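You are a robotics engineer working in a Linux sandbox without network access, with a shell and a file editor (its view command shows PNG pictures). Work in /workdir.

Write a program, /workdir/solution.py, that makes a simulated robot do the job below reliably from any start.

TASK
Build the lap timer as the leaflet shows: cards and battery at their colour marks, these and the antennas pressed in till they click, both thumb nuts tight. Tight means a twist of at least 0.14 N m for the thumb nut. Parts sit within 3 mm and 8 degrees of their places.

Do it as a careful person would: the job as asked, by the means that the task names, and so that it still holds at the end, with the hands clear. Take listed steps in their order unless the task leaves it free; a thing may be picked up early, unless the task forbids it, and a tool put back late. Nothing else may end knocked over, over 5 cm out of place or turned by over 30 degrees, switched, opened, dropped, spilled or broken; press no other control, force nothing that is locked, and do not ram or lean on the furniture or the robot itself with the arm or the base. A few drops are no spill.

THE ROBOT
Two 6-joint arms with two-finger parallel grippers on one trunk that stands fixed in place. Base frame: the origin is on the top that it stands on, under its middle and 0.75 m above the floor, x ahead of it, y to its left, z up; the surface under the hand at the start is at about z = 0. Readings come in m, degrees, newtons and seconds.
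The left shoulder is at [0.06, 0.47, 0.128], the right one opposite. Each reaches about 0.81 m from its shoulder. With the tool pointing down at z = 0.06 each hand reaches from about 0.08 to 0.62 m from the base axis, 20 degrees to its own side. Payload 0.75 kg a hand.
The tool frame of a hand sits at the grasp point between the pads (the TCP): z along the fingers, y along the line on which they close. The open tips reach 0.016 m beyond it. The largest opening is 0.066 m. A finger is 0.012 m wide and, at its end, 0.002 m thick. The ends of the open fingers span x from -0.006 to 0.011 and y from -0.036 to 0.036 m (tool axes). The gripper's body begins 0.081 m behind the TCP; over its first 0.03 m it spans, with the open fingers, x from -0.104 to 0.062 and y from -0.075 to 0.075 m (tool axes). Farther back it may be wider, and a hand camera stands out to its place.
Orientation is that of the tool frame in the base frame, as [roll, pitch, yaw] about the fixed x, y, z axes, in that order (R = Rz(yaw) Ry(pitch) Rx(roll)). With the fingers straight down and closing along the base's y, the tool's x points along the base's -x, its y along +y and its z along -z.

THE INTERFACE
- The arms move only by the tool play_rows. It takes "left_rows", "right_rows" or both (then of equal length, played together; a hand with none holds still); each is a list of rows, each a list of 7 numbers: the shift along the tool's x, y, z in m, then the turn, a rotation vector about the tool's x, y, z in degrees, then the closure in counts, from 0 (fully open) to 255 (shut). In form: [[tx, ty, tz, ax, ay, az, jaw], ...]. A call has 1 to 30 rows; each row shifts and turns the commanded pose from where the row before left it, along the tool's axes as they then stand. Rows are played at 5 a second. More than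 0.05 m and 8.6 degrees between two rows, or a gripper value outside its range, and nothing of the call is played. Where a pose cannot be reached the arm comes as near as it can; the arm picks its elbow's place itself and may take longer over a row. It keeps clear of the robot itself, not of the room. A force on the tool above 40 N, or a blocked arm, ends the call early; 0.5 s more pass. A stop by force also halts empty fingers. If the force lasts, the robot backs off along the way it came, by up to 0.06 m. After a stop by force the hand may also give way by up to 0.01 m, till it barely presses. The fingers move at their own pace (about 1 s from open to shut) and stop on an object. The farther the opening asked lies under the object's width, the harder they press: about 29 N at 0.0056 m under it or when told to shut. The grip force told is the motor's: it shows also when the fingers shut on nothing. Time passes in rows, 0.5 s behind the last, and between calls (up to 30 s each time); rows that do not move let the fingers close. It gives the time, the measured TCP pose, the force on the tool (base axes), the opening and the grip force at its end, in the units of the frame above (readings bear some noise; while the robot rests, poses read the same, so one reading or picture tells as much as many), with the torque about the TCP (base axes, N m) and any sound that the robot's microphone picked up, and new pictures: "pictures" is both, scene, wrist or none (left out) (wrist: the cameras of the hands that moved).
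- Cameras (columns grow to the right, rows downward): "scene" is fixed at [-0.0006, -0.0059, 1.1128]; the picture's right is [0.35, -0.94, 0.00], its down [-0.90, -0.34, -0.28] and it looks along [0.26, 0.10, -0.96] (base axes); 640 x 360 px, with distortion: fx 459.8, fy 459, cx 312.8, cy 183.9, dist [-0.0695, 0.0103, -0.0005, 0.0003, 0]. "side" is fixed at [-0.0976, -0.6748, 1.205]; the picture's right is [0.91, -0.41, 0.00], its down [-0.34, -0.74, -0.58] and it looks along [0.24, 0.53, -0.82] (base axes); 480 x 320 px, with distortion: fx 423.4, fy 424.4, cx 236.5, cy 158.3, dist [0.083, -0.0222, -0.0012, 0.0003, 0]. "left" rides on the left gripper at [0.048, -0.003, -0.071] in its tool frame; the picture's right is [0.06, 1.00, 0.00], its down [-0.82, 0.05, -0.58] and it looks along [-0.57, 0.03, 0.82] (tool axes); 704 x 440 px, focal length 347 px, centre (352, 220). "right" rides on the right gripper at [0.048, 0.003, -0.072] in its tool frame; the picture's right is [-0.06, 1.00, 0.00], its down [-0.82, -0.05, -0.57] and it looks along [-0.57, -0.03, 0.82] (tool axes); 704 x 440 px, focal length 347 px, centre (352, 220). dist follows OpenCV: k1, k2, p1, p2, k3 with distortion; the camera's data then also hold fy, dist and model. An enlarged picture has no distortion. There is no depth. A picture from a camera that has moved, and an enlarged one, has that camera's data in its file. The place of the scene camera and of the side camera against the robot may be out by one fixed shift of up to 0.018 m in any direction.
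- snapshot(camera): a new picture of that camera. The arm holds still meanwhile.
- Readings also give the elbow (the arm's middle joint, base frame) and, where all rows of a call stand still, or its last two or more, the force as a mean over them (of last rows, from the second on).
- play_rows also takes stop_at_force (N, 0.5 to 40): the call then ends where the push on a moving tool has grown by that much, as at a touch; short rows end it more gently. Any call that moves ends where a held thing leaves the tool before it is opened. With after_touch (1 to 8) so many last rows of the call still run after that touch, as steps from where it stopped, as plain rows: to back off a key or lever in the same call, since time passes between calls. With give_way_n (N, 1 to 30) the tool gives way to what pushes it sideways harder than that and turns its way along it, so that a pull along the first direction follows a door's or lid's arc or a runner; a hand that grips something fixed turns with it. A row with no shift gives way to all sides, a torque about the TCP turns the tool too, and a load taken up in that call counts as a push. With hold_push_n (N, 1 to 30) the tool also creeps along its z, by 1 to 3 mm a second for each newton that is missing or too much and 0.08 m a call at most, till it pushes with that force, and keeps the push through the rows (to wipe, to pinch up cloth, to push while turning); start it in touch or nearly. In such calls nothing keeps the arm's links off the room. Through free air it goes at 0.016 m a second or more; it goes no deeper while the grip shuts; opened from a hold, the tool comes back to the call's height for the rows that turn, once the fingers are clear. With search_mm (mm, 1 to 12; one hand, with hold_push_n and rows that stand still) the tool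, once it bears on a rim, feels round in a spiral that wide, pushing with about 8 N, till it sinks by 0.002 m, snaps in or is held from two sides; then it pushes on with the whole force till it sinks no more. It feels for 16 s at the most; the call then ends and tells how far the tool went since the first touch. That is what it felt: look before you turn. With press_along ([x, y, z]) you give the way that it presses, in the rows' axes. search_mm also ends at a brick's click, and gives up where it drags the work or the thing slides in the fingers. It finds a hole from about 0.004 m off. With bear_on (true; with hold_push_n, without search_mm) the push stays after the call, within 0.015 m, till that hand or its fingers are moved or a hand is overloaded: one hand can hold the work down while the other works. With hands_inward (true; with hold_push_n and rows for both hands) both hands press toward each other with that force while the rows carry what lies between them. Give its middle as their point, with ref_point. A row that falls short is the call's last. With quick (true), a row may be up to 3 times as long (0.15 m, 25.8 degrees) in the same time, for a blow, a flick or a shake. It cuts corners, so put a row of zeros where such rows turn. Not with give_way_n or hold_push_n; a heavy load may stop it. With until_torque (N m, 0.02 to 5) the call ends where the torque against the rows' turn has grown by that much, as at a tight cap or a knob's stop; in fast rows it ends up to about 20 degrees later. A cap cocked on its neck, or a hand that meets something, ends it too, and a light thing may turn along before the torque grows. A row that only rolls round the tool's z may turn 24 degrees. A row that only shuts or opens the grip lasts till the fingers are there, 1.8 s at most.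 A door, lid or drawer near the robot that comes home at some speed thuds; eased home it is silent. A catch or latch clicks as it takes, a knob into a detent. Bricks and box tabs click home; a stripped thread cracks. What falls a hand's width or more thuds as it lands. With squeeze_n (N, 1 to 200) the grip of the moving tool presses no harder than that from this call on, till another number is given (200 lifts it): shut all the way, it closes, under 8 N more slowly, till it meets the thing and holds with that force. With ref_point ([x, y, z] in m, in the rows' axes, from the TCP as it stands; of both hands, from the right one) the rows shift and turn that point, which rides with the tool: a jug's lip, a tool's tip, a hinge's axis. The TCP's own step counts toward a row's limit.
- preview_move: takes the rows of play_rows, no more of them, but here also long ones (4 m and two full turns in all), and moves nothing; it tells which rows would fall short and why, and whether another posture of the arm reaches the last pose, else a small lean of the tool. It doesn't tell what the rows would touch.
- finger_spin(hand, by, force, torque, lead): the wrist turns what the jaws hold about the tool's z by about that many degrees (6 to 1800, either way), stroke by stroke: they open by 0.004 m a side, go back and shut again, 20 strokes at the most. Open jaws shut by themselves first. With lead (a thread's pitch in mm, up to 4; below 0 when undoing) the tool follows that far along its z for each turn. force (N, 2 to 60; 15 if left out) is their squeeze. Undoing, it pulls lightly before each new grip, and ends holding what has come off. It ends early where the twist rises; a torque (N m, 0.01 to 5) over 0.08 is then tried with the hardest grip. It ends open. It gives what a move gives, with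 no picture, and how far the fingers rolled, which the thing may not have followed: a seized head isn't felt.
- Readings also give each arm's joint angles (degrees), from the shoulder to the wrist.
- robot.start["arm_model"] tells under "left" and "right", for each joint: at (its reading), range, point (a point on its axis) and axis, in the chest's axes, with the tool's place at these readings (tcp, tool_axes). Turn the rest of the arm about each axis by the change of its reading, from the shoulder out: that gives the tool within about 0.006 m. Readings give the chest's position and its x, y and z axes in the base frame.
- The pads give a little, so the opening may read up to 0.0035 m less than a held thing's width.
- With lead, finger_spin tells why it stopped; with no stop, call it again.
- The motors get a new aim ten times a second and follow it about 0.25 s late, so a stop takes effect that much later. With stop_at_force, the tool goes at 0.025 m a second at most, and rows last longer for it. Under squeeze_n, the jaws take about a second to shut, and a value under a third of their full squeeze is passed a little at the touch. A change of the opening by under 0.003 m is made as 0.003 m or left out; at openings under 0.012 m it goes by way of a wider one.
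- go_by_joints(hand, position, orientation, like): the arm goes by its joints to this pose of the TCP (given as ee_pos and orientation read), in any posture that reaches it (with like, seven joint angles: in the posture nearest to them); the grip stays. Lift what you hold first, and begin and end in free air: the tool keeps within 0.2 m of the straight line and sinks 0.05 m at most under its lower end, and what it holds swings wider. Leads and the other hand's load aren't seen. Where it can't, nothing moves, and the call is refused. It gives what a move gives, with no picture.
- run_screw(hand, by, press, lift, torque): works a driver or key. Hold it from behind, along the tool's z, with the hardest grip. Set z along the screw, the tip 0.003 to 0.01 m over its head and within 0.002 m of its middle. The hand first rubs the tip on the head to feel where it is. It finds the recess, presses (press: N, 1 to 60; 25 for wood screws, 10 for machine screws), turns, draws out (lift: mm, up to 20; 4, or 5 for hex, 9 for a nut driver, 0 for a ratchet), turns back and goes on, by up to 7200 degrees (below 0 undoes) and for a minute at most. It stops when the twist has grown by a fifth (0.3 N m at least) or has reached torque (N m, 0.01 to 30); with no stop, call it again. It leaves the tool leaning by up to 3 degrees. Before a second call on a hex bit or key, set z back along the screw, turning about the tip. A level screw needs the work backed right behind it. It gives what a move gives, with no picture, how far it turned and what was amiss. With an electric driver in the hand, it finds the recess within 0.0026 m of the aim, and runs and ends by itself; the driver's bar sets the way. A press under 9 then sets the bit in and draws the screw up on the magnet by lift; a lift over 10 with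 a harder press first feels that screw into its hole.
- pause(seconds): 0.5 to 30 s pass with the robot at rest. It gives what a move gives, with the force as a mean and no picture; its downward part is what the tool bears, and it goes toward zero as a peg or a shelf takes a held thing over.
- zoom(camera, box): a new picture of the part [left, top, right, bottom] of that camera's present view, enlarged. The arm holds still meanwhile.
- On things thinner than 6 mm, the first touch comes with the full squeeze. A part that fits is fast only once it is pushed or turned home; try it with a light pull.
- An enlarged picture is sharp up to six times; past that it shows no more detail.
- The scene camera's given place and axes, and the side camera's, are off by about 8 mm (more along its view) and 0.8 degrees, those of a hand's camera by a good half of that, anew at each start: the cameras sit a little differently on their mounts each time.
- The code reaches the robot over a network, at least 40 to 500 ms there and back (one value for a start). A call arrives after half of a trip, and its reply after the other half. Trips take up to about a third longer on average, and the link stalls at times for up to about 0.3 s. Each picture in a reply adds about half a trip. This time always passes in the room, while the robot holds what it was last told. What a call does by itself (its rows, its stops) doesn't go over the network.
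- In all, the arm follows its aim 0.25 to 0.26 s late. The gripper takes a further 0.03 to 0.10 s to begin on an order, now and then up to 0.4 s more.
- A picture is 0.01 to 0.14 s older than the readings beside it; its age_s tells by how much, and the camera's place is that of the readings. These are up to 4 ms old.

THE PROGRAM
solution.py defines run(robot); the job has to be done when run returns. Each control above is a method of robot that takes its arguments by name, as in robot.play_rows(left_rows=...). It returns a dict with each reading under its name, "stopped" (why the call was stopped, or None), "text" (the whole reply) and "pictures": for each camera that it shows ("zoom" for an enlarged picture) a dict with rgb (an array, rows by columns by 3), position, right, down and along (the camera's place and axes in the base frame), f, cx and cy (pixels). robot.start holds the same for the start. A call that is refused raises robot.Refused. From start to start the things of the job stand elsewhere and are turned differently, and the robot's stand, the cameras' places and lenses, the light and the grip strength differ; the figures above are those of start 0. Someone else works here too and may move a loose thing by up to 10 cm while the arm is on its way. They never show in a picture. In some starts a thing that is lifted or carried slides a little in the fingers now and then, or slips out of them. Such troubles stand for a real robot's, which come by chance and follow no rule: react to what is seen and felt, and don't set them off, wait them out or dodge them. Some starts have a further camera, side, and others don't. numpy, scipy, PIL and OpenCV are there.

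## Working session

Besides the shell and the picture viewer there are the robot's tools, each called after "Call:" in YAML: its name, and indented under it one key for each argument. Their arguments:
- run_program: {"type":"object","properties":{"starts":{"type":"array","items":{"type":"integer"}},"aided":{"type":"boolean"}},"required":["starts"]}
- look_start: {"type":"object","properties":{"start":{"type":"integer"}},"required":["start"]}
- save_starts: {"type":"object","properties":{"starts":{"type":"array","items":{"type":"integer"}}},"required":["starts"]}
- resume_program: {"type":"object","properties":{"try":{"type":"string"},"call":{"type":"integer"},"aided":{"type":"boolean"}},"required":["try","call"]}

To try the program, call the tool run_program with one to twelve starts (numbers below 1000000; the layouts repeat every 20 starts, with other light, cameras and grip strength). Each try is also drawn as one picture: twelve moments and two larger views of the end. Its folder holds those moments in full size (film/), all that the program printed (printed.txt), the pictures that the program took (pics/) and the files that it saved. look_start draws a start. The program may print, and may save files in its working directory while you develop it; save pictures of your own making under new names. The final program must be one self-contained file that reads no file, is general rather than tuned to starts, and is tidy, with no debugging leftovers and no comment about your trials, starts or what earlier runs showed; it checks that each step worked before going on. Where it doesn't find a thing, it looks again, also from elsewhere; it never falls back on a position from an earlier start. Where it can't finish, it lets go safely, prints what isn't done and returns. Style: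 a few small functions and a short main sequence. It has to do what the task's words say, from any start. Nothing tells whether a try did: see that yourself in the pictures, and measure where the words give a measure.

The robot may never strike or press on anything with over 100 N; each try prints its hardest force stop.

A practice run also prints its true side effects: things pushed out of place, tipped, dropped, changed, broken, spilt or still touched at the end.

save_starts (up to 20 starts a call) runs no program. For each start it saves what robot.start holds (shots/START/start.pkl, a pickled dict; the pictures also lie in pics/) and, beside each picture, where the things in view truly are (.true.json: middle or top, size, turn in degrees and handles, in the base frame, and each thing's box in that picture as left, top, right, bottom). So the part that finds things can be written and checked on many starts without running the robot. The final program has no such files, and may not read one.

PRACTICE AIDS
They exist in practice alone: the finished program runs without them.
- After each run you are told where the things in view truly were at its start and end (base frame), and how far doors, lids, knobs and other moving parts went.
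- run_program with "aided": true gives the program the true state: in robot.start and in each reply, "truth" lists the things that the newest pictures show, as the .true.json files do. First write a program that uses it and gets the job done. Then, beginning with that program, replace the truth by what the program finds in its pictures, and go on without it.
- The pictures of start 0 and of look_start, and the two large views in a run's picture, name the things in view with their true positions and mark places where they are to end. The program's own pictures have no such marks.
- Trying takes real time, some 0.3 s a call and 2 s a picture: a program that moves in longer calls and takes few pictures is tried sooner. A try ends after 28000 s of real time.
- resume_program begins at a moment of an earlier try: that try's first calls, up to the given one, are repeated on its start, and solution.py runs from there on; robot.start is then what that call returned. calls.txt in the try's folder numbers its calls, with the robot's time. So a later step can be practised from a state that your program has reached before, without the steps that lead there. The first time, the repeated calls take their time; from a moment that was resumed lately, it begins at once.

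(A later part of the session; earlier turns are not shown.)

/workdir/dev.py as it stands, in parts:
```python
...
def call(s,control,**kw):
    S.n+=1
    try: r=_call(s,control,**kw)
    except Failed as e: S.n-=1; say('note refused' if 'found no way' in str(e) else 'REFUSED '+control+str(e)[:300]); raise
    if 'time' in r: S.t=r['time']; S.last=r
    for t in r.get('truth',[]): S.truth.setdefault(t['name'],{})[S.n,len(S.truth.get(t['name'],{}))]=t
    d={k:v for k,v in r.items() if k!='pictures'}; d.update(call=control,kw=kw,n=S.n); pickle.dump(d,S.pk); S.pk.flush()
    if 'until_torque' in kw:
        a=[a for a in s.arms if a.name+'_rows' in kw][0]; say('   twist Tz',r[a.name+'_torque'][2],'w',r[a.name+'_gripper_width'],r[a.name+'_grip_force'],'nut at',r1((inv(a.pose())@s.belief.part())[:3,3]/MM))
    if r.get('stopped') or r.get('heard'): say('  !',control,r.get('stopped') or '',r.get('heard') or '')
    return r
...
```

Call:
run_program:
  starts: [224,229,232,233,239,226,227,228,230,231]
  aided: true

```text
start 224: the program ran to its end; ended at 1304 s after 938 calls; force stops 0; side effects: none; picture: runs/031_start224/film.png
truly, at the start (base frame, m): timer base middle [0.312, -0.144, 0.031], turned 177.0 degrees; timer cover middle [0.554, 0.165, 0.02], turned 16.0 degrees; receiver card middle [0.309, 0.168, 0.026], turned 177.0 degrees; receiver card middle [0.313, 0.244, 0.025], turned 176.0 degrees; receiver card middle [0.307, 0.13, 0.026], turned 177.0 degrees; receiver card middle [0.311, 0.206, 0.025], turned 176.0 degrees; timer battery middle [0.284, 0.028, 0.011], turned 126.0 degrees; thumb nut middle [0.272, -0.311, 0.007], turned -16.0 degrees; thumb nut middle [0.237, -0.366, 0.007], turned 162.0 degrees; antenna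 middle [0.418, -0.266, 0.043], turned 175.0 degrees; antenna middle [0.414, -0.314, 0.043], turned 175.0 degrees; antenna middle [0.409, -0.362, 0.043], turned 175.0 degrees; antenna middle [0.405, -0.41, 0.043], turned 175.0 degrees; card holder middle [0.312, 0.164, 0.007], turned -93.0 degrees; leaflet middle [0.58, -0.159, 0.133], turned -93.0 degrees; antenna holder middle [0.412, -0.338, 0.007], turned -95.0 degrees
truly, at the end (base frame, m): timer base middle [0.309, -0.15, 0.031], turned 176.0 degrees; timer cover middle [0.31, -0.132, 0.036], turned 176.0 degrees; receiver card middle [0.39, -0.137, 0.029], turned 86.0 degrees; receiver card middle [0.354, -0.135, 0.029], turned 86.0 degrees; receiver card middle [0.282, -0.129, 0.029], turned 86.0 degrees; timer battery middle [0.238, -0.127, 0.029], turned 86.0 degrees; thumb nut middle [0.198, -0.124, 0.062], turned 57.0 degrees; thumb nut middle [0.422, -0.139, 0.061], turned 68.0 degrees; antenna middle [0.225, -0.182, 0.045], turned -88.0 degrees; antenna middle [0.279, -0.185, 0.045], turned -169.0 degrees; antenna middle [0.333, -0.189, 0.045], turned -157.0 degrees; antenna middle [0.387, -0.193, 0.045], turned -139.0 degrees; cracked boom middle [0.268, 0.591, 0.024], turned -82.0 degrees; antenna holder middle [0.407, -0.34, 0.007], turned -95.0 degrees; card holder middle [0.31, 0.167, 0.007], turned -93.0 degrees

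start 229: the program ran to its end; ended at 1487 s after 932 calls; force stops 0; side effects: none; picture: runs/031_start229/film.png
truly, at the start (base frame, m): timer base middle [0.296, -0.13, 0.031], turned -90.0 degrees; timer cover middle [0.054, 0.194, 0.02], turned -70.0 degrees; receiver card middle [0.261, 0.162, 0.025], turned -171.0 degrees; receiver card middle [0.248, 0.237, 0.025], turned -171.0 degrees; receiver card middle [0.266, 0.125, 0.026], turned -171.0 degrees; receiver card middle [0.254, 0.2, 0.025], turned -171.0 degrees; timer battery middle [0.17, -0.014, 0.011], turned 37.0 degrees; thumb nut middle [0.133, -0.148, 0.007], turned 21.0 degrees; thumb nut middle [0.155, -0.377, 0.007], turned -102.0 degrees; antenna middle [0.297, -0.327, 0.043], turned -166.0 degrees; antenna middle [0.308, -0.374, 0.043], turned -166.0 degrees; antenna middle [0.319, -0.421, 0.043], turned -166.0 degrees; antenna middle [0.331, -0.467, 0.043], turned -166.0 degrees; antenna holder middle [0.314, -0.397, 0.007], turned -76.0 degrees; cracked boom middle [0.218, 0.541, 0.024], turned -82.0 degrees; leaflet middle [0.533, -0.189, 0.133], turned -100.0 degrees
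truly, at the end (base frame, m): timer base middle [0.285, -0.133, 0.031], turned -92.0 degrees; timer cover middle [0.267, -0.133, 0.036], turned -92.0 degrees; receiver card middle [0.269, -0.052, 0.029], turned 178.0 degrees; receiver card middle [0.266, -0.124, 0.029], turned 178.0 degrees; receiver card middle [0.265, -0.16, 0.029], turned 178.0 degrees; timer battery middle [0.263, -0.204, 0.03], turned 178.0 degrees; thumb nut middle [0.27, -0.02, 0.061], turned 178.0 degrees; thumb nut middle [0.262, -0.244, 0.062], turned 118.0 degrees; antenna middle [0.319, -0.215, 0.045], turned -68.0 degrees; antenna middle [0.321, -0.161, 0.045], turned -77.0 degrees; antenna middle [0.323, -0.107, 0.045], turned -110.0 degrees; antenna middle [0.325, -0.053, 0.045], turned -165.0 degrees; cracked boom middle [0.218, 0.541, 0.024], turned -82.0 degrees; antenna holder middle [0.309, -0.398, 0.007], turned -77.0 degrees; boom middle [0.243, 0.751, 0.024], turned -120.0 degrees; card holder middle [0.258, 0.161, 0.007], turned -80.0 degrees
thumb nut 2: the hand did not get round the thumb nut 2
thumb nut 2: the hand did not get round the thumb nut 2

start 232: the program ran to its end; ended at 3180 s after 2014 calls; force stops 0; side effects: none; picture: runs/031_start232/film.png
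truly, at the start (base frame, m): timer base middle [0.206, -0.163, 0.031], turned -176.0 degrees; timer cover middle [0.327, 0.357, 0.02], turned -172.0 degrees; receiver card middle [0.268, 0.176, 0.025], turned 171.0 degrees; receiver card middle [0.28, 0.251, 0.025], turned 171.0 degrees; receiver card middle [0.262, 0.139, 0.026], turned 171.0 degrees; receiver card middle [0.274, 0.214, 0.025], turned 171.0 degrees; timer battery middle [0.144, 0.035, 0.011], turned 85.0 degrees; thumb nut middle [0.246, -0.328, 0.007], turned -136.0 degrees; thumb nut middle [0.159, -0.391, 0.007], turned 58.0 degrees; antenna middle [0.332, -0.268, 0.043], turned 180.0 degrees; antenna middle [0.332, -0.316, 0.043], turned 180.0 degrees; antenna middle [0.332, -0.364, 0.043], turned 180.0 degrees; antenna middle [0.332, -0.412, 0.043], turned 180.0 degrees; leaflet middle [0.51, -0.04, 0.133], turned -80.0 degrees; card holder middle [0.271, 0.172, 0.007], turned -99.0 degrees; antenna holder middle [0.332, -0.34, 0.007], turned -90.0 degrees
truly, at the end (base frame, m): timer base middle [0.205, -0.172, 0.031], turned -176.0 degrees; timer cover middle [0.203, -0.154, 0.036], turned 4.0 degrees; receiver card middle [0.283, -0.147, 0.029], turned -86.0 degrees; receiver card middle [0.211, -0.153, 0.029], turned 94.0 degrees; receiver card middle [0.175, -0.155, 0.029], turned 94.0 degrees; timer battery middle [0.132, -0.158, 0.029], turned 94.0 degrees; thumb nut middle [0.315, -0.145, 0.061], turned 106.0 degrees; thumb nut middle [0.092, -0.161, 0.062], turned -13.0 degrees; antenna middle [0.234, -0.207, 0.045], turned 144.0 degrees; antenna middle [0.127, -0.215, 0.045], turned -143.0 degrees; antenna middle [0.18, -0.211, 0.045], turned -162.0 degrees; antenna middle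 [0.288, -0.203, 0.045], turned -57.0 degrees; cracked boom middle [0.218, 0.591, 0.024], turned -82.0 degrees; antenna holder middle [0.327, -0.343, 0.007], turned -90.0 degrees; card holder middle [0.269, 0.176, 0.007], turned -98.0 degrees
red card: the red card does not go in
red card: the red card does not go in
red card: the red card does not go in
red card: the red card does not go in
red card: the red card does not go in
red card: the fingers missed the red card

start 233: the program ran to its end; ended at 970 s after 617 calls; force stops 0; side effects: none; picture: runs/031_start233/film.png
truly, at the start (base frame, m): timer base middle [0.201, 0.006, 0.031], turned 179.0 degrees; timer cover middle [0.452, 0.186, 0.02], turned 9.0 degrees; receiver card middle [0.206, 0.224, 0.025], turned 179.0 degrees; receiver card middle [0.206, 0.3, 0.025], turned 179.0 degrees; receiver card middle [0.205, 0.186, 0.026], turned 180.0 degrees; receiver card middle [0.206, 0.262, 0.025], turned 180.0 degrees; timer battery middle [0.266, 0.169, 0.011], turned -91.0 degrees; thumb nut middle [0.163, -0.284, 0.007], turned 98.0 degrees; thumb nut middle [0.054, -0.201, 0.007], turned -6.0 degrees; antenna middle [0.246, -0.132, 0.043], turned -177.0 degrees; antenna middle [0.248, -0.18, 0.043], turned -177.0 degrees; antenna middle [0.25, -0.228, 0.043], turned -177.0 degrees; antenna middle [0.252, -0.276, 0.043], turned -177.0 degrees; card holder middle [0.209, 0.22, 0.007], turned -90.0 degrees; leaflet middle [0.499, -0.135, 0.133], turned -94.0 degrees; antenna holder middle [0.249, -0.204, 0.007], turned -87.0 degrees
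truly, at the end (base frame, m): timer base middle [0.199, 0.01, 0.031], turned -179.0 degrees; timer cover middle [0.199, 0.029, 0.036], turned 1.0 degrees; receiver card middle [0.279, 0.031, 0.029], turned -89.0 degrees; receiver card middle [0.243, 0.03, 0.029], turned -89.0 degrees; receiver card middle [0.207, 0.03, 0.029], turned -89.0 degrees; receiver card middle [0.171, 0.029, 0.029], turned -89.0 degrees; timer battery middle [0.127, 0.028, 0.03], turned 91.0 degrees; thumb nut middle [0.311, 0.031, 0.061], turned -111.0 degrees; thumb nut middle [0.032, 0.06, 0.007], turned 86.0 degrees; antenna middle [0.246, -0.132, 0.043], turned -177.0 degrees; antenna middle [0.248, -0.18, 0.043], turned -177.0 degrees; antenna middle [0.25, -0.228, 0.043], turned -177.0 degrees; antenna middle [0.252, -0.276, 0.043], turned -177.0 degrees; cracked boom middle [0.168, 0.591, 0.024], turned -82.0 degrees; card holder middle [0.203, 0.224, 0.007], turned -90.0 degrees; antenna holder middle [0.249, -0.204, 0.007], turned -87.0 degrees
thumb nut 2: the thumb nut 2 is not where it was
thumb nut 2: no hand can take the thumb nut 2 to its place
thumb nut 2: no hand can take the thumb nut 2 to its place
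thumb nut 2: no hand can take the thumb nut 2 to its place
thumb nut 2: no hand can take the thumb nut 2 to its place
thumb nut 2: no hand can take the thumb nut 2 to its place
thumb nut 2: no hand can take the thumb nut 2 to its place
thumb nut 2: no hand can take the thumb nut 2 to its place
no hand can take the thumb nut 2 to its place
Not done: thumb nut 2, antenna 1, antenna 2, antenna 3, antenna 4

start 239: the program ran to its end; ended at 1435 s after 861 calls; force stops 0; side effects: none; picture: runs/031_start239/film.png
truly, at the start (base frame, m): timer base middle [0.321, -0.101, 0.031], turned -164.0 degrees; timer cover middle [0.523, 0.127, 0.02], turned -3.0 degrees; receiver card middle [0.265, 0.179, 0.025], turned 170.0 degrees; receiver card middle [0.277, 0.255, 0.025], turned 170.0 degrees; receiver card middle [0.258, 0.142, 0.026], turned 171.0 degrees; receiver card middle [0.271, 0.217, 0.025], turned 171.0 degrees; timer battery middle [0.152, -0.066, 0.011], turned 113.0 degrees; thumb nut middle [0.263, -0.282, 0.007], turned -57.0 degrees; thumb nut middle [0.168, -0.401, 0.007], turned -121.0 degrees; antenna middle [0.358, -0.253, 0.043], turned -162.0 degrees; antenna middle [0.372, -0.299, 0.043], turned -162.0 degrees; antenna middle [0.387, -0.344, 0.043], turned -162.0 degrees; antenna middle [0.402, -0.39, 0.043], turned -162.0 degrees; card holder middle [0.267, 0.176, 0.007], turned -99.0 degrees; antenna holder middle [0.38, -0.321, 0.007], turned -72.0 degrees; leaflet middle [0.609, -0.221, 0.133], turned -93.0 degrees
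truly, at the end (base frame, m): timer base middle [0.321, -0.114, 0.031], turned -165.0 degrees; timer cover middle [0.315, -0.096, 0.036], turned -165.0 degrees; receiver card middle [0.358, -0.084, 0.029], turned 105.0 degrees; receiver card middle [0.323, -0.093, 0.029], turned 105.0 degrees; receiver card middle [0.289, -0.102, 0.03], turned -75.0 degrees; timer battery middle [0.246, -0.114, 0.029], turned 105.0 degrees; thumb nut middle [0.208, -0.124, 0.062], turned 134.0 degrees; thumb nut middle [0.424, -0.066, 0.061], turned -22.0 degrees; antenna middle [0.252, -0.17, 0.045], turned 152.0 degrees; antenna middle [0.304, -0.156, 0.045], turned -146.0 degrees; antenna middle [0.356, -0.142, 0.045], turned -67.0 degrees; antenna middle [0.408, -0.128, 0.045], turned -135.0 degrees; cracked boom middle [0.268, 0.541, 0.024], turned -82.0 degrees; antenna holder middle [0.375, -0.323, 0.007], turned -72.0 degrees; boom middle [0.293, 0.751, 0.024], turned -120.0 degrees; card holder middle [0.263, 0.178, 0.007], turned -99.0 degrees
battery: the battery has moved

start 226: the program ran to its end; ended at 1201 s after 933 calls; force stops 0; side effects: none; picture: runs/031_start226/film.png
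truly, at the start (base frame, m): timer base middle [0.29, -0.059, 0.031], turned -175.0 degrees; timer cover middle [0.373, 0.212, 0.02], turned -83.0 degrees; receiver card middle [0.26, 0.27, 0.025], turned -176.0 degrees; receiver card middle [0.254, 0.346, 0.025], turned -176.0 degrees; receiver card middle [0.263, 0.232, 0.026], turned -176.0 degrees; receiver card middle [0.257, 0.308, 0.025], turned -176.0 degrees; timer battery middle [0.262, 0.086, 0.011], turned 157.0 degrees; thumb nut middle [0.105, -0.11, 0.007], turned 123.0 degrees; thumb nut middle [0.172, -0.203, 0.007], turned -8.0 degrees; antenna middle [0.339, -0.209, 0.043], turned -167.0 degrees; antenna middle [0.349, -0.256, 0.043], turned -167.0 degrees; antenna middle [0.36, -0.302, 0.043], turned -167.0 degrees; antenna middle [0.371, -0.349, 0.043], turned -167.0 degrees; antenna holder middle [0.355, -0.279, 0.007], turned -77.0 degrees; leaflet middle [0.553, -0.005, 0.133], turned -85.0 degrees; card holder middle [0.263, 0.267, 0.007], turned -86.0 degrees
truly, at the end (base frame, m): timer base middle [0.288, -0.067, 0.031], turned -175.0 degrees; timer cover middle [0.286, -0.048, 0.036], turned 5.0 degrees; receiver card middle [0.33, -0.044, 0.029], turned -85.0 degrees; receiver card middle [0.258, -0.05, 0.03], turned -85.0 degrees; timer battery middle [0.215, -0.054, 0.03], turned 95.0 degrees; thumb nut middle [0.175, -0.058, 0.062], turned -163.0 degrees; thumb nut middle [0.398, -0.038, 0.061], turned -111.0 degrees; antenna middle [0.211, -0.111, 0.045], turned -72.0 degrees; antenna middle [0.318, -0.101, 0.045], turned -79.0 degrees; antenna middle [0.372, -0.096, 0.045], turned -129.0 degrees; antenna middle [0.264, -0.106, 0.045], turned -178.0 degrees; cracked boom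 middle [0.218, 0.691, 0.024], turned -82.0 degrees; card holder middle [0.257, 0.268, 0.007], turned -85.0 degrees; antenna holder middle [0.351, -0.282, 0.007], turned -77.0 degrees
cover: stopped (left hand): the held thing left the tool; the commanded pose is now the measured one

start 227: the program ran to its end; ended at 794 s after 497 calls; force stops 0; side effects: none; picture: runs/031_start227/film.png
truly, at the start (base frame, m): timer base middle [0.237, -0.027, 0.031], turned -16.0 degrees; timer cover middle [0.507, 0.246, 0.02], turned 26.0 degrees; receiver card middle [0.283, 0.207, 0.025], turned 180.0 degrees; receiver card middle [0.282, 0.283, 0.025], turned 180.0 degrees; receiver card middle [0.283, 0.17, 0.026], turned -180.0 degrees; receiver card middle [0.282, 0.246, 0.025], turned -180.0 degrees; timer battery middle [0.212, 0.166, 0.011], turned -157.0 degrees; thumb nut middle [0.267, -0.293, 0.007], turned -26.0 degrees; thumb nut middle [0.13, -0.264, 0.007], turned 144.0 degrees; antenna middle [0.335, -0.284, 0.043], turned -178.0 degrees; antenna middle [0.337, -0.332, 0.043], turned -178.0 degrees; antenna middle [0.339, -0.38, 0.043], turned -178.0 degrees; antenna middle [0.341, -0.428, 0.043], turned -178.0 degrees; leaflet middle [0.519, -0.123, 0.133], turned -95.0 degrees; card holder middle [0.286, 0.204, 0.007], turned -90.0 degrees; antenna holder middle [0.338, -0.356, 0.007], turned -88.0 degrees
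truly, at the end (base frame, m): timer base middle [0.237, -0.027, 0.031], turned -16.0 degrees; timer cover middle [0.232, -0.044, 0.035], turned -16.0 degrees; receiver card middle [0.155, -0.023, 0.03], turned -106.0 degrees; receiver card middle [0.224, -0.043, 0.029], turned -106.0 degrees; receiver card middle [0.259, -0.052, 0.03], turned 74.0 degrees; timer battery middle [0.301, -0.064, 0.03], turned -106.0 degrees; thumb nut middle [0.267, -0.293, 0.007], turned -26.0 degrees; thumb nut middle [0.13, -0.264, 0.007], turned 144.0 degrees; antenna middle [0.335, -0.284, 0.043], turned -178.0 degrees; antenna middle [0.337, -0.332, 0.043], turned -178.0 degrees; antenna middle [0.339, -0.38, 0.043], turned -178.0 degrees; antenna middle [0.341, -0.428, 0.043], turned -178.0 degrees; cracked boom middle [0.218, 0.591, 0.024], turned -82.0 degrees; antenna holder middle [0.338, -0.356, 0.007], turned -88.0 degrees; card holder middle [0.28, 0.207, 0.007], turned -89.0 degrees
battery: the battery is not where it was
thumb nut 1: the thumb nut 1 is not where it was
thumb nut 1: the thumb nut 1 is not where it was
thumb nut 1: the thumb nut 1 is not where it was
thumb nut 1: the thumb nut 1 is not where it was
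thumb nut 1: the thumb nut 1 is not where it was
thumb nut 1: the thumb nut 1 is not where it was
thumb nut 1: the thumb nut 1 is not where it was
thumb nut 1: the thumb nut 1 is not where it was
the thumb nut 1 is not where it was
Not done: thumb nut 1, thumb nut 2, antenna 1, antenna 2, antenna 3, antenna 4

start 228: the program ran to its end; ended at 1271 s after 917 calls; force stops 0; side effects: none; picture: runs/031_start228/film.png
truly, at the start (base frame, m): timer base middle [0.222, 0.026, 0.031], turned 21.0 degrees; timer cover middle [0.371, 0.277, 0.02], turned 110.0 degrees; receiver card middle [0.134, 0.3, 0.026], turned 165.0 degrees; receiver card middle [0.154, 0.373, 0.025], turned 165.0 degrees; receiver card middle [0.124, 0.264, 0.026], turned 165.0 degrees; receiver card middle [0.144, 0.337, 0.025], turned 165.0 degrees; timer battery middle [0.248, 0.195, 0.011], turned -11.0 degrees; thumb nut middle [0.222, -0.131, 0.007], turned -144.0 degrees; thumb nut middle [0.234, -0.179, 0.007], turned 116.0 degrees; antenna middle [0.326, -0.153, 0.043], turned -167.0 degrees; antenna middle [0.337, -0.2, 0.043], turned -167.0 degrees; antenna middle [0.347, -0.247, 0.043], turned -167.0 degrees; antenna middle [0.358, -0.293, 0.043], turned -167.0 degrees; leaflet middle [0.556, 0.074, 0.133], turned -90.0 degrees; card holder middle [0.136, 0.296, 0.007], turned -105.0 degrees; antenna holder middle [0.342, -0.223, 0.007], turned -77.0 degrees
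truly, at the end (base frame, m): timer base middle [0.22, 0.033, 0.031], turned 20.0 degrees; timer cover middle [0.227, 0.016, 0.036], turned 20.0 degrees; receiver card middle [0.151, -0.013, 0.029], turned 111.0 degrees; receiver card middle [0.185, -0.001, 0.029], turned 111.0 degrees; receiver card middle [0.219, 0.012, 0.029], turned 111.0 degrees; receiver card middle [0.252, 0.025, 0.029], turned 110.0 degrees; timer battery middle [0.294, 0.04, 0.029], turned -70.0 degrees; thumb nut middle [0.121, -0.024, 0.061], turned 61.0 degrees; thumb nut middle [0.331, 0.054, 0.062], turned -65.0 degrees; antenna middle [0.181, 0.058, 0.045], turned 164.0 degrees; antenna middle [0.283, 0.096, 0.045], turned -116.0 degrees; antenna middle [0.232, 0.077, 0.045], turned 94.0 degrees; antenna middle [0.131, 0.039, 0.045], turned -114.0 degrees; card holder middle [0.13, 0.298, 0.007], turned -107.0 degrees; cracked boom middle [0.218, 0.741, 0.024], turned -82.0 degrees; antenna holder middle [0.338, -0.228, 0.007], turned -78.0 degrees
orange card: the hand did not get round the orange card

start 230: the program ran to its end; ended at 1595 s after 998 calls; force stops 0; side effects: none; picture: runs/031_start230/film.png
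truly, at the start (base frame, m): timer base middle [0.212, -0.084, 0.031], turned -161.0 degrees; timer cover middle [0.428, 0.235, 0.02], turned 141.0 degrees; receiver card middle [0.182, 0.162, 0.025], turned 179.0 degrees; receiver card middle [0.182, 0.238, 0.025], turned 179.0 degrees; receiver card middle [0.181, 0.125, 0.026], turned 180.0 degrees; receiver card middle [0.182, 0.201, 0.025], turned 180.0 degrees; timer battery middle [0.333, 0.047, 0.011], turned -24.0 degrees; thumb nut middle [0.228, -0.222, 0.007], turned -162.0 degrees; thumb nut middle [0.037, -0.318, 0.007], turned 114.0 degrees; antenna middle [0.243, -0.312, 0.043], turned -163.0 degrees; antenna middle [0.257, -0.357, 0.043], turned -163.0 degrees; antenna middle [0.272, -0.403, 0.043], turned -163.0 degrees; antenna middle [0.286, -0.449, 0.043], turned -163.0 degrees; card holder middle [0.185, 0.159, 0.007], turned -90.0 degrees; leaflet middle [0.487, -0.171, 0.133], turned -93.0 degrees; antenna holder middle [0.264, -0.38, 0.007], turned -73.0 degrees
truly, at the end (base frame, m): timer base middle [0.213, -0.088, 0.031], turned -163.0 degrees; timer cover middle [0.207, -0.07, 0.036], turned -163.0 degrees; receiver card middle [0.284, -0.046, 0.03], turned 108.0 degrees; receiver card middle [0.249, -0.057, 0.029], turned -73.0 degrees; receiver card middle [0.215, -0.068, 0.03], turned -73.0 degrees; receiver card middle [0.181, -0.078, 0.029], turned -73.0 degrees; timer battery middle [0.139, -0.091, 0.029], turned 107.0 degrees; thumb nut middle [0.314, -0.037, 0.061], turned 66.0 degrees; thumb nut middle [0.29, -0.016, 0.062], turned -86.0 degrees; antenna middle [0.243, -0.312, 0.043], turned -163.0 degrees; antenna middle [0.257, -0.357, 0.043], turned -163.0 degrees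; antenna middle [0.272, -0.403, 0.043], turned -163.0 degrees; antenna middle [0.286, -0.449, 0.043], turned -163.0 degrees; cracked boom middle [0.218, 0.591, 0.024], turned -82.0 degrees; antenna holder middle [0.264, -0.38, 0.007], turned -73.0 degrees; card holder middle [0.176, 0.164, 0.007], turned -91.0 degrees
thumb nut 1: the hand did not get round the thumb nut 1
thumb nut 1: the hand did not get round the thumb nut 1
thumb nut 1: the thumb nut 1 is not in its place
thumb nut 1: the fingers missed the thumb nut 1
thumb nut 2: the thumb nut 2 is not to be seen
thumb nut 2: the thumb nut 2 is not where it was
thumb nut 2: the thumb nut 2 is not where it was
thumb nut 2: the thumb nut 2 is not to be seen
thumb nut 2: the thumb nut 2 is not to be seen
thumb nut 2: the thumb nut 2 is not where it was
thumb nut 2: the thumb nut 2 is not to be seen
thumb nut 2: the thumb nut 2 is not to be seen
the thumb nut 2 is not to be seen
Not done: thumb nut 2, antenna 1, antenna 2, antenna 3, antenna 4

start 231: the program ran to its end; ended at 1361 s after 962 calls; force stops 0; side effects: none; picture: runs/031_start231/film.png
truly, at the start (base frame, m): timer base middle [0.329, -0.044, 0.031], turned 7.0 degrees; timer cover middle [0.398, 0.248, 0.02], turned -109.0 degrees; receiver card middle [0.241, 0.221, 0.026], turned 167.0 degrees; receiver card middle [0.258, 0.294, 0.025], turned 166.0 degrees; receiver card middle [0.232, 0.184, 0.026], turned 167.0 degrees; receiver card middle [0.249, 0.257, 0.025], turned 167.0 degrees; timer battery middle [0.284, 0.071, 0.011], turned -47.0 degrees; thumb nut middle [0.305, -0.181, 0.007], turned 105.0 degrees; thumb nut middle [0.405, -0.394, 0.007], turned -43.0 degrees; antenna middle [0.424, -0.169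, 0.043], turned 180.0 degrees; antenna middle [0.424, -0.217, 0.043], turned 180.0 degrees; antenna middle [0.424, -0.265, 0.043], turned 180.0 degrees; antenna middle [0.424, -0.313, 0.043], turned 180.0 degrees; antenna holder middle [0.424, -0.241, 0.007], turned -90.0 degrees; card holder middle [0.243, 0.216, 0.007], turned -103.0 degrees; leaflet middle [0.617, -0.026, 0.133], turned -93.0 degrees
truly, at the end (base frame, m): timer base middle [0.326, -0.054, 0.031], turned 5.0 degrees; timer cover middle [0.329, -0.072, 0.036], turned -175.0 degrees; receiver card middle [0.32, -0.074, 0.03], turned 95.0 degrees; timer battery middle [0.4, -0.066, 0.03], turned -85.0 degrees; thumb nut middle [0.217, -0.083, 0.061], turned -65.0 degrees; thumb nut middle [0.44, -0.063, 0.062], turned 80.0 degrees; antenna middle [0.404, -0.01, 0.045], turned 68.0 degrees; antenna middle [0.35, -0.015, 0.045], turned -147.0 degrees; antenna middle [0.296, -0.02, 0.045], turned -145.0 degrees; antenna middle [0.242, -0.025, 0.045], turned 153.0 degrees; cracked boom middle [0.268, 0.591, 0.024], turned -82.0 degrees; card holder middle [0.238, 0.221, 0.007], turned -103.0 degrees; antenna holder middle [0.419, -0.244, 0.007], turned -91.0 degrees
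cover: the cover is not where it was
cover: the base is not where it was
cover: the base is not where it was
```

```bash
cd /workdir
python3 lg.py 031 | sed 's/note refused//g' | cut -c1-2600
```

```text
031_start224 SURV SURV 
  58 red card right w34 tilt45 p8:2.6(0.2,0.4) SNAP p12:0.1 
  104 yellow card left w9 tilt45  p8:6.5(0.3,0.9) SNAP p12:-0.0 
  147 blue card right w34 tilt30 p8:3.4(0.3,-0.1) SNAP p12:0.1 
  189 orange card left w9 tilt30  p8:5.8(0.0,1.1) SNAP p12:-0.3 
  231 battery left w44 tilt0 HAND  p8:5.6(0.3,-0.5) p12:3.5 SNAP p16:0.2 
  290 cover left w58 tilt15 SET_ released 187.6 -111.0 -15.2 tilt 0.6 
  321 cover right w58 tilt0 p4:3.8(1.0,0.3) released 0.6 0.4 -0.2 tilt 0.2 
  364 thumb nut 1 right w20 tilt0 p4:3.2(-0.4,0.2) released -0.5 1.0 2.9 tilt 0.5 TIGH . . . . . . . s.08:31T s.145:11T s.25:40F s.25:39F s.25:40F 
  596 thumb nut 2 right w20 tilt0 p4:3.9(1.0,0.4) released 1.0 0.4 2.6 tilt 0.6 TIGH . . . . . . s.08:85T s.145:9T s.25:39F s.25:40F s.25:39T 
  781 antenna 1 right w18 tilt0 p8:1.0(0.6,0.9) p12:0.9 SNAP p16:0.0 
  818 antenna 2 right w18 tilt0 p8:0.9(0.8,1.3) p12:0.8 p16:0.4 SNAP p20:-0.2 
  855 antenna 3 right w18 tilt0 p8:1.2(0.8,1.5) p12:1.0 p16:0.7 SNAP p20:-0.1 
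  892 antenna 4 right w18 tilt0 p8:1.6(0.1,1.1) p12:1.3 p16:1.2 p20:1.1 SNAP p24:0.4 END 935 t1304 lands 112
031_start226 SURV SURV 
  57 red card left w34 tilt30 p8:11.2(1.2,0.9) p12:11.0 SNAP p16:5.1 
  98 yellow card left w34 tilt30 SNAP p8:3.1(0.8,0.5) 
  136 blue card left w34 tilt15 p8:3.0(0.2,0.1) SNAP p12:-0.9 
  172 orange card left w34 tilt0 p8:2.7(0.0,-0.1) SNAP p12:-0.3 
  213 battery left w44 tilt0 HAND p8:3.6(0.1,0.1) SNAP p12:0.2 
  267 cover left w58 tilt15 [stopped (left hand): the held thing left the tool; the commanded pose ] <283 FAILED stopped (left hand): the held thing left the tool; the commanded pose is > SURV 
  296 cover left w58 tilt15 p4:3.1(0.9,-0.5) released 0.6 0.4 -0.3 tilt 0.2 
  341 thumb nut 1 right w20 tilt15 p4:2.9(0.3,0.4) released 0.6 0.5 2.0 tilt 0.2 TIGH . . . . . . . s.08:44T s.145:40F s.08:10T s.145:40F s.08:5T s.145:7T s.25:40F s.25:40F s.25:40F 
  609 thumb nut 2 right w20 tilt0 p4:3.6(0.4,0.2) released 1.2 0.6 2.6 tilt 0.5 TIGH . . . . . . s.08:95T s.145:37T s.25:40F s.25:39F s.25:39F 
  781 antenna 1 right w18 tilt0 p8:0.6(0.7,1.0) p12:0.5 SNAP p16:-0.3 
  814 antenna 2 right w18 tilt0 p8:0.9(0.2,0.9) p12:0.8 p16:0.6 p20:0.2 SNAP p24:-0.4 
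  856 antenna 3 right w18 tilt0 p8:1.6(1.4,1.2) p12:0.8 SNAP p16:0.4 
  892 antenna 4 right w18 tilt0 p8:1.6(-0.1,1.1) p12:1.4 p16:1.1 SNAP p20:0.5 END 933 t1201 lands 103
031_start227 SURV SURV 
  62 red card left w34 tilt0 SNAP p8:1.2(0.0,0.3) 
  96 yellow card left w34 tilt0 p8:11.6(-2.0,-1.4) p12:11.5 p16:11.4 p20:11.0 p8:3.5(-0.6,-0.0) SNAP p12:0.0 
  155 blue card left w34 tilt0 p8:2.8(-0.6,-0.2) SNAP p12:-1.5 
  190 orange card left w34 tilt15 p8:2.7(-0.1,-0.1) SNAP p12:-0.1 
  229 battery left w44 tilt0 BAD234part27/187 <234 FAILED the battery is not where it was> SURV 
  248 battery left w44 tilt0 HAND p8:2.7(-0.1,-0.5) SNAP p12:0.4 
  305 cover left w58 tilt15 p4:1.0(-0.8,1.4) released 0.2 1.2 -0.6 tilt 0.0 
  358 thumb nut 1 left w20 tilt15 BAD369part31/92 <369 FAILED the thumb nut 1 is not where it was> SURV 
  382 thumb nut 1 left w20 tilt15 BAD385part26/78 <385 FAILED the thumb nut 1 is not where it was> SURV 
  398 thumb nut 1 left w20 tilt30 BAD401part31/76 <401 FAILED the thumb nut 1 is not where it was> SURV 
  414 thumb nut 1 left w20 tilt30 BAD422part23/102 <422 FAILED the thumb nut 1 is not where it was> SURV 
  435 thumb nut 1 left w20 tilt15 BAD438part27/77 <438 FAILED the thumb nut 1 is not where it was> SURV 
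  451 thumb nut 1 left w20 tilt45 BAD459part36/93 <459 FAILED the thumb nut 1 is not where it was> SURV 
  472 thumb nut 1 left w20 tilt45 BAD476part21/86 <476 FAILED the thumb nut 1 is not where it was> SURV 
  490 thumb nut 1 left w20 tilt30 BAD493part27/69 <493 FAILED the thumb nut 1 is not where it was> GIVE END 497 t794 lands 44
031_start228 SURV SURV 
  60 red card left w34 tilt0 p8:2.4(-0.5,-0.0) SNAP p12:-0.7 
  94 yellow card left w9 tilt15 p8:2.9(-0.3,-0.3) SNAP p12:-0.7 
  131 blue card left w34 tilt0 p8:3.2(0.1,-0.1) p12:2.7 SNAP p16:-0.9 
  172 orange card left w34 tilt0    <193 FAILED the hand did not get round the orange card> SURV 
  207 orange card left w34 tilt0    p8:4.4(-0.3,0.4) p12:2.7 SNAP p16:-0.2 
  250 battery left w44 tilt30 p8:5.2(0.4,0.5) p12:3.4 SNAP p16:-0.2 
  287 cover left w58 tilt0 p4:2.4(0.5,1.2) released 0.1 1.5 -0.2 tilt 0.7 
  329 thumb nut 1 right w20 tilt0 p4:4.8(-0.2,0.4) released -1.4 0.2 3.3 tilt 0.9 TIGH . . . . . . . . . . . s.08:64T s.145:16T s.25:27T s.25:30T s.25:32T 
  554 thumb nut 2 right w20 tilt15 p4:3.0(0.5,-0.3) released -0.0 -1.0 2.8 tilt 0.7 TIGH . . . . . . s.08:53T s.145:33T s.25:40F s.25:39F s.25:39F 
  747 antenna 1 right w18 tilt0 p8:1.1(-0.8,-1.0) p12:1.0 p16:0.9 p20:0.9 SNAP p24:-0.2 
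  786 antenna 2 right w18 tilt0 p8:1.1(-1.0,-0.6) p12:1.0 p16:1.0 p20:0.9 SNAP p24:0.1 
  829 antenna 3 right w18 tilt15 p8:1.6(-0.8,-0.6) p12:1.5 p16:1.5 SNAP p20:0.6 
  865 antenna 4 right w18 tilt30 BAD883cover0/8 p8:1.3(-1.1,-0.9) p12:0.9 SNAP p16:0.4 END 911 t1271 lands 105
031_start229 SURV SURV 
  61 red card left w34 tilt15 p8:1.5(0.0,-0.3) SNAP p12:-0.2 
  99 yellow card left w34 tilt15 p8:3.2(0.5,-0.3) SNAP p12:-0.1 
  141 blue card left w34 tilt30 p8:3.3(0.1,-0.3) SNAP p12:-0.5 
  183 orange card left w34 tilt30 p8:2.5(-0.6,0.2) SNAP p12:-1.0 
  224 battery left w44 tilt0 HAND  p8:3.8(0.5,-0.3) p12:2.6 SNAP p16:-0.2 
  292 cover left w58 tilt30 p4:2.3(-1.2,-0.7) released 0.1 0.8 -0.1 tilt 0.4 
  344 thumb nut 1 right w20 tilt0 p4:3.9(-0.1,-0.3) released 0.5 -1.1 3.3 tilt 0.5 TIGH . . . . . . . s.08:86T s.145:7T s.25:39F s.25:40F s.25:40F 
  538 thumb nut 2 right w20 tilt15       <552 FAILED the hand did not get round the thumb nut 2> SURV 
  566 thumb nut 2 right w20 tilt15        <578 FAILED the hand did not get round the thumb nut 2> SURV 
  592 thumb nut 2 right w20 tilt30 p4:4.1(0.1,-0.9) released -1.0 -1.3 1.8 tilt 1.3 TIGH . . . . . . s.08:107T s.145:15T s.25:40F s.25:40F s.25:39F 
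  769 antenna 1 right w18 tilt0 p8:-1.0(0.7,-2.2) p12:-1.1 p16:-1.3 SNAP p20:-1.9 
  809 antenna 2 right w18 tilt0 p8:-0.1(0.8,-1.7) SNAP p12:-1.3 
  845 antenna 3 right w18 tilt0 p8:0.5(0.5,-0.7) p12:0.4 p16:0.4 p20:0.2 SNAP p24:-0.5 
  882 antenna 4 right w18 tilt0 p8:1.2(1.1,-0.3) p12:0.9 SNAP p16:-0.0 END 918 t1487 lands 102
031_start230 SURV SURV 
  60 red card left w34 tilt0 SNAP p8:0.2(0.7,-0.6) 
  92 yellow card left w34 tilt0 p8:3.0(-0.0,-0.1) SNAP p12:-0.9 
  128 blue card left w34 tilt0 p8:2.9(1.4,0.7) SNAP p12:-0.2 
  158 orange card left w34 tilt0 p8:6.4(-1.2,0.4) p12:6.3 SNAP p16:-0.8 
  195 battery left w44 tilt0 HAND p8:4.2(-0.1,0.2) p12:3.4 p16:2.8 SNAP p20:-0.4 
  258 cover left w58 tilt15 p4:2.4(-0.6,-1.2) released -0.0 -0.2 -0.1 tilt 0.1 
  302 thumb nut 1 right w20 tilt15  <315 FAILED the hand did not get round the thumb nut 1> SURV 
  329 thumb nut 1 right w20 tilt15  <340 FAILED the hand did not get round the thumb nut 1> SURV 
  354 thumb nut 1 right w20 tilt15 p4:5.0(0.7,-0.4) released 15.4 -22.2 -5.1 tilt 2.1 <395 FAILED the thumb nut 1 is not in its place> SURV 
  441 thumb nut 1 right w20 tilt0 p4:3.2(0.2,0.2) released 0.7 -0.0 2.4 tilt 0.8 TIGH <493 FAILED the fingers missed the thumb nut 1> SURV TIGH . . . . . . . s.08:39T s.145:12T s.25:39F s.25:39F s.25:39F <727 FAILED the thumb nut 2 is not to be seen> SURV 
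  754 thumb nut 2 left w20 tilt15 BAD757part31/83 <757 FAILED the thumb nut 2 is not where it was> SURV 
  783 thumb nut 2 left w20 tilt45 BAD786part34/80 <786 FAILED the thumb nut 2 is not where it was> SURV <833 FAILED the thumb nut 2 is not to be seen> SURV <876 FAILED the thumb nut 2 is not to be seen> SURV 
  905 thumb nut 2 left w20 tilt30 BAD908part30/81 <908 FAILED the thumb nut 2 is not where it was> SURV <953 FAILED the thumb nut 2 is not to be seen> SURV <996 FAILED the thumb nut 2 is not to be seen> GIVE END 996 t1595 lands 73
031_start231 SURV SURV 
  61 red card left w34 tilt30 SNAP p8:3.9(0.6,0.1) 
  95 yellow card left w9 tilt15 p8:1.9(-0.0,-0.2) SNAP p12:-0.4 
  132 blue card left w9 tilt15 SNAP p8:0.4(-0.3,0.0) 
  172 orange card left w9 tilt30 p8:2.2(-0.1,0.5) SNAP p12:-0.7 
  208 battery left w44 tilt0 HAND p8:5.6(0.1,0.8) p12:3.7 p16:0.5 SNAP p20:0.4 
  272 cover left w58 tilt30 BAD278cover26/287 <278 FAILED the cover is not where it was> SURV 
  291 cover left w58 tilt30 BAD309base0/8 <309 FAILED the base is not where it was> SURV BAD325base0/8 <325 FAILED the base is not where it was> SURV SET_ released -204.8 -113.2 -15.3 tilt 0.2 
  349 cover right w58 tilt0 p4:3.5(-1.0,-0.7) released -0.0 -0.3 -0.0 tilt 0.4 
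  396 thumb nut 1 right w20 tilt0 p4:3.8(-0.2,-0.0) released -0.6 -1.4 3.8 tilt 0.3 TIGH . . . . . . . s.08:87T s.145:5T s.25:17T s.25:40F s.25:23T 
  576 thumb nut 2 right w20 tilt15 p4:3.0(-0.3,-0.5) released -0.9 -2.1 3.0 tilt 0.9 TIGH . . . . . . s.08:78T s.145:37T s.25:39F s.25:39F s.25:39F 
  806 antenna 1 right w18 tilt0 p8:0.5(-1.8,-0.9) p12:0.4 SNAP p16:-0.7 
  841 antenna 2 right w18 tilt0 p8:0.9(-0.8,-0.8) p12:0.8 p16:0.7 p20:0.7 SNAP p24:-0.6 
  875 antenna 3 right w18 tilt0 p8:1.0(-0.7,-1.2) SNAP p12:-0.1 
  919 antenna 4 right w18 tilt15 BAD938cover0/8 p8:1.2(-0.7,-0.2) p12:1.1 p16:1.0 SNAP p20:0.0 END 962 t1361 lands 106
031_start232 SURV SURV 
  58 red card right w34 tilt45  p8:6.0(0.3,-0.1) p12:6.0 p16:5.8 p20:5.8 p8:6.3(-0.7,0.2) p12:6.2 p16:6.2 p20:6.1 p8:6.3(-0.5,1.6) p12:6.3 p16:6.2 p20:6.2 p8:6.4(-0.6,-2.2) p12:6.4 p16:6.3 p20:6.3 p8:6.4(1.3,-0.7) p12:6.4 p16:6.4 p20:6.4 p8:6.4(-1.9,-1.0) p12:6.4 p16:6.3 p20:6.3 p8:6.4(1.5,1.7) p12:6.2 p16:6.2 p20:6.1 p8:6.5(-2.2,-1.9) p12:6.4 p16:6.3 p20:6.3 p8:6.4(1.7,-2.4) p12:6.3 p16:6.3 p20:6.3 p8:6.5(-2.2,1.5) p12:6.3 p16:6.3 p20:6.2 <263 FAILED the red card does not go in> SURV p8:6.6(-0.8,-0.8) p12:6.4 p16:6.4 p20:6.4 p8:6.3(-0.7,-0.4) p12:6.3 p16:6.2 p20:6.1 p8:6.4(-0.3,1.7) p12:6.3 p16:6.2 p20:6.2 p8:6.6(-0.4,-2.3) p12:6.5 p16:6.5 p20:6.5 p8:6.4(1.1,0.2) p12:6.3 p16:6.2 p20:6.1 p8:6.5(-2.0,0.1) p12:6.5 p16:6.4 p20:6.4 p8:6.5(1.2,2.3) p12:6.3 p16:6.4 p20:6.4 p8:6.3(-2.0,-2.2) p12:6.2 p16:6.2 p20:6.0 p8:6.6(1.6,-2.3) p12:6.6 p16:6.5 p20:6.4 p8:6.5(-1.9,1.9) p12:6.5 p16:6.4 p20:6.4 <451 FAILED the red card does not go in> SURV p8:6.6(-1.0,0.1) p12:6.6 p16:6.5 p20:6.5 p8:6.4(-0.6,-0.3) p12:6.3 p16:6.3 p20:6.3 p8:6.7(-1.4,1.4) p12:6.7 p16:6.6 p20:6.5 p8:6.5(-1.1,-2.3) p12:6.5 p16:6.4 p20:6.3 p8:6.6(1.7,-0.4) p12:6.5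 p16:6.5 p20:6.5 p8:6.5(-1.8,-0.9) p12:6.5 p16:6.4 p20:6.4 p8:6.4(2.0,0.6) p12:6.4 p16:6.3 p20:6.3 p8:6.3(-2.9,-2.5) p12:6.3 p16:6.3 p20:6.2 p8:6.8(1.3,-1.8) p12:6.8 p16:6.7 p20:6.7 p8:6.6(-2.2,2.0) p12:6.6 p16:6.5 p20:6.5 <647 FAILED the red card does not go in> SURV p8:6.4(-0.9,0.3) p12:6.4 p16:6.4 p20:6.3 p8:6.7(-0.1,-0.8) p12:6.6 p16:6.6 p20:6.6 p8:6.4(-0.9,1.8) p12:6.3 p16:6.3 p20:6.2 p8:6.6(-0.6,-2.0) p12:6.6 p16:6.5 p20:6.5 p8:6.6(0.8,0.3) p12:6.6 p16:6.5 p20:6.5 p8:6.6(-2.3,0.1) p12:6.6 p16:6.6 p20:6.5 p8:6.5(0.9,1.0) p12:6.5 p16:6.5 p20:6.3 p8:6.7(-1.4,-2.5) p12:6.7 p16:6.6 p20:6.5 p8:6.4(1.6,-1.9) p12:6.4 p16:6.4 p20:6.4 p8:6.6(-2.6,1.3) p12:6.6 p16:6.5 p20:6.5 <843 FAILED the red card does not go in> SURV p8:6.8(-0.2,-0.9) p12:6.9 p16:6.8 p20:6.8 p8:6.5(0.2,-1.1) p12:6.5 p16:6.4 p20:6.4 p8:6.5(-1.1,1.4) p12:6.5 p16:6.5 p20:6.4 p8:6.5(-0.6,-2.6) p12:6.5 p16:6.5 p20:6.5 p8:6.6(1.0,-0.4) p12:6.5 p16:6.5 p20:6.4 p8:6.6(-2.9,-0.1) p12:6.5 p16:6.4 p20:6.4 p8:6.6(1.4,1.6) p12:6.5 p16:6.5 p20:6.4 p8:6.7(-2.0,-0.6) p12:6.6 p16:6.6 p20:6.5 p8:6.5(1.4,-2.1) p12:6.5 p16:6.5 p20:6.4 p8:6.4(-2.6,2.0) p12:6.3 p16:6.3 p20:6.2 <1043 FAILED the red card does not go in> SURV SET_ released 162.8 143.4 -10.0 tilt 1.3 
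  1065 red card right w34 tilt0 <1081 FAILED the fingers missed the red card> SURV 
  1095 red card right w34 tilt0 HAND p8:7.0(-0.9,2.2) p12:6.8 p16:6.7 SNAP p20:-1.0 
  1155 yellow card left w9 tilt30  p8:6.9(-1.5,1.9) p12:6.8 p16:6.7 p20:6.2 p8:3.7(0.1,-0.2) SNAP p12:0.0 
  1208 blue card right w34 tilt30 p8:6.0(0.1,-0.8) p12:3.5 SNAP p16:-0.1 
  1251 orange card left w9 tilt30 p8:7.9(-0.1,2.0) p12:8.0 p16:7.8 p20:6.2 p24:6.0 p28:5.7 p32:1.2 p36:0.7 p8:9.3(-0.1,1.3) p12:9.2 p16:8.5 p20:8.3 SNAP p8:1.9(0.3,-2.0) 
  1345 battery right w44 tilt45 p8:5.0(0.1,-0.5) p12:3.6 p16:2.8 SNAP p20:-0.5 
  1389 cover left w58 tilt0 SET_ released 53.0 -169.3 -16.3 tilt 0.3 
  1415 cover right w58 tilt0 p4:5.3(0.1,0.6) released -0.3 0.0 0.2 tilt 0.3 
  1458 thumb nut 1 right w20 tilt0 p4:4.4(-0.4,-0.2) released -0.5 0.8 3.8 tilt 0.7 TIGH . . . . . . . s.08:40T s.145:13T s.25:39F s.25:40F s.25:40F 
  1651 thumb nut 2 right w20 tilt30     p4:3.2(0.2,1.0) released 0.2 -0.2 0.8 tilt 0.9 TIGH . . . . . . s.08:71T s.145:39F s.08:27T s.145:4T s.25:39F s.25:39F s.25:39F 
  1856 antenna 1 right w18 tilt0 p8:1.5(0.2,0.7) p12:1.0 p16:0.7 p20:0.7 p24:0.6 p28:0.5 SNAP p32:-0.5 
  1897 antenna 2 right w18 tilt0 p8:0.4(2.0,1.3) p12:0.2 p16:-0.1 p20:-0.4 SNAP p24:-1.3 
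  1933 antenna 3 right w18 tilt0 p8:1.9(-0.0,1.0) p12:0.9 p16:0.6 p20:0.1 SNAP p24:-0.9 
  1968 antenna 4 right w18 tilt0 p8:2.7(1.3,1.2) p12:0.4 p16:0.4 p20:0.2 p24:-0.4 SNAP p28:-0.8 END 2008 t3180 lands 237
031_start233 SURV SURV 
  57 red card left w34 tilt0 p8:2.5(1.0,-0.3) SNAP p12:0.1 
  93 yellow card left w34 tilt0 p8:1.8(0.8,-0.5) SNAP p12:-0.8 
  130 blue card left w34 tilt0 p8:3.2(1.2,0.1) SNAP p12:-0.6 
  164 orange card left w34 tilt0 p8:3.1(-0.3,0.0) SNAP p12:-0.1 
  202 battery left w44 tilt0 HAND p8:3.8(-0.3,0.4) p12:2.8 SNAP p16:-0.1 
  261 cover left w58 tilt0 p4:2.2(0.7,-1.6) released 0.3 0.0 -0.0 tilt 0.2 
  303 thumb nut 1 right w20 tilt15 p4:2.2(-0.4,0.4) released 0.3 -0.7 1.4 tilt 0.5 TIGH . . . . . . . s.08:77T s.145:24T s.25:40F s.25:39F s.25:39F 
  508 thumb nut 2 right w20 tilt0 p4:5.4(1.6,-0.3) BAD549part18/87 <549 FAILED the thumb nut 2 is not where it was> SURV <563 FAILED no hand can take the thumb nut 2 to its place> SURV <572 FAILED no hand can take the thumb nut 2 to its place> SURV <581 FAILED no hand can take the thumb nut 2 to its place> SURV <590 FAILED no hand can take the thumb nut 2 to its place> SURV <599 FAILED no hand can take the thumb nut 2 to its place> SURV <608 FAILED no hand can take the thumb nut 2 to its place> SURV <617 FAILED no hand can take the thumb nut 2 to its place> GIVE END 617 t800 lands 60
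031_start239 SURV SURV 
  57 red card left w9 tilt30 SNAP p8:1.3(-0.0,-0.1) 
  95 yellow card left w9 tilt30 p8:5.9(-0.0,0.6) SNAP p12:-0.2 
  135 blue card right w34 tilt30 p8:2.7(0.4,-0.3) SNAP p12:0.3 
  178 orange card left w9 tilt15 SNAP p8:1.1(-0.1,-0.2) 
  219 battery left w44 tilt0 <224 FAILED the battery has moved> SURV 
  238 battery right w44 tilt45 p8:3.8(-0.1,0.3) p12:1.6 SNAP p16:-0.5 
  275 cover left w58 tilt15 SET_ released 165.3 -92.1 -15.0 tilt 0.4 
  302 cover right w58 tilt0 p4:3.4(0.6,1.1) released 0.2 0.9 -0.0 tilt 0.3 
  342 thumb nut 1 right w20 tilt30 p4:3.4(-0.1,-0.0) released -0.1 -1.0 2.3 tilt 0.5 TIGH . . . . . . . s.08:37T s.145:3T s.25:39F s.25:40F s.25:40F 
  540 thumb nut 2 right w20 tilt0 p4:4.1(0.2,0.2) released 0.6 0.5 3.4 tilt 0.4 TIGH . . . . . . s.08:123T s.145:12T s.25:39F s.25:39F s.25:40F 
  709 antenna 1 right w18 tilt0 p8:0.7(0.5,0.6) p12:0.5 SNAP p16:-0.4 
  742 antenna 2 right w18 tilt0 p8:1.0(0.8,1.0) p12:0.9 p16:0.8 SNAP p20:-0.2 
  787 antenna 3 right w18 tilt0 p8:1.4(1.4,1.5) p12:1.2 p16:1.0 SNAP p20:0.2 
  820 antenna 4 right w18 tilt0 p8:1.7(0.8,0.5) p12:1.5 p16:1.5 p20:1.3 SNAP p24:0.1 END 861 t1434 lands 94
```

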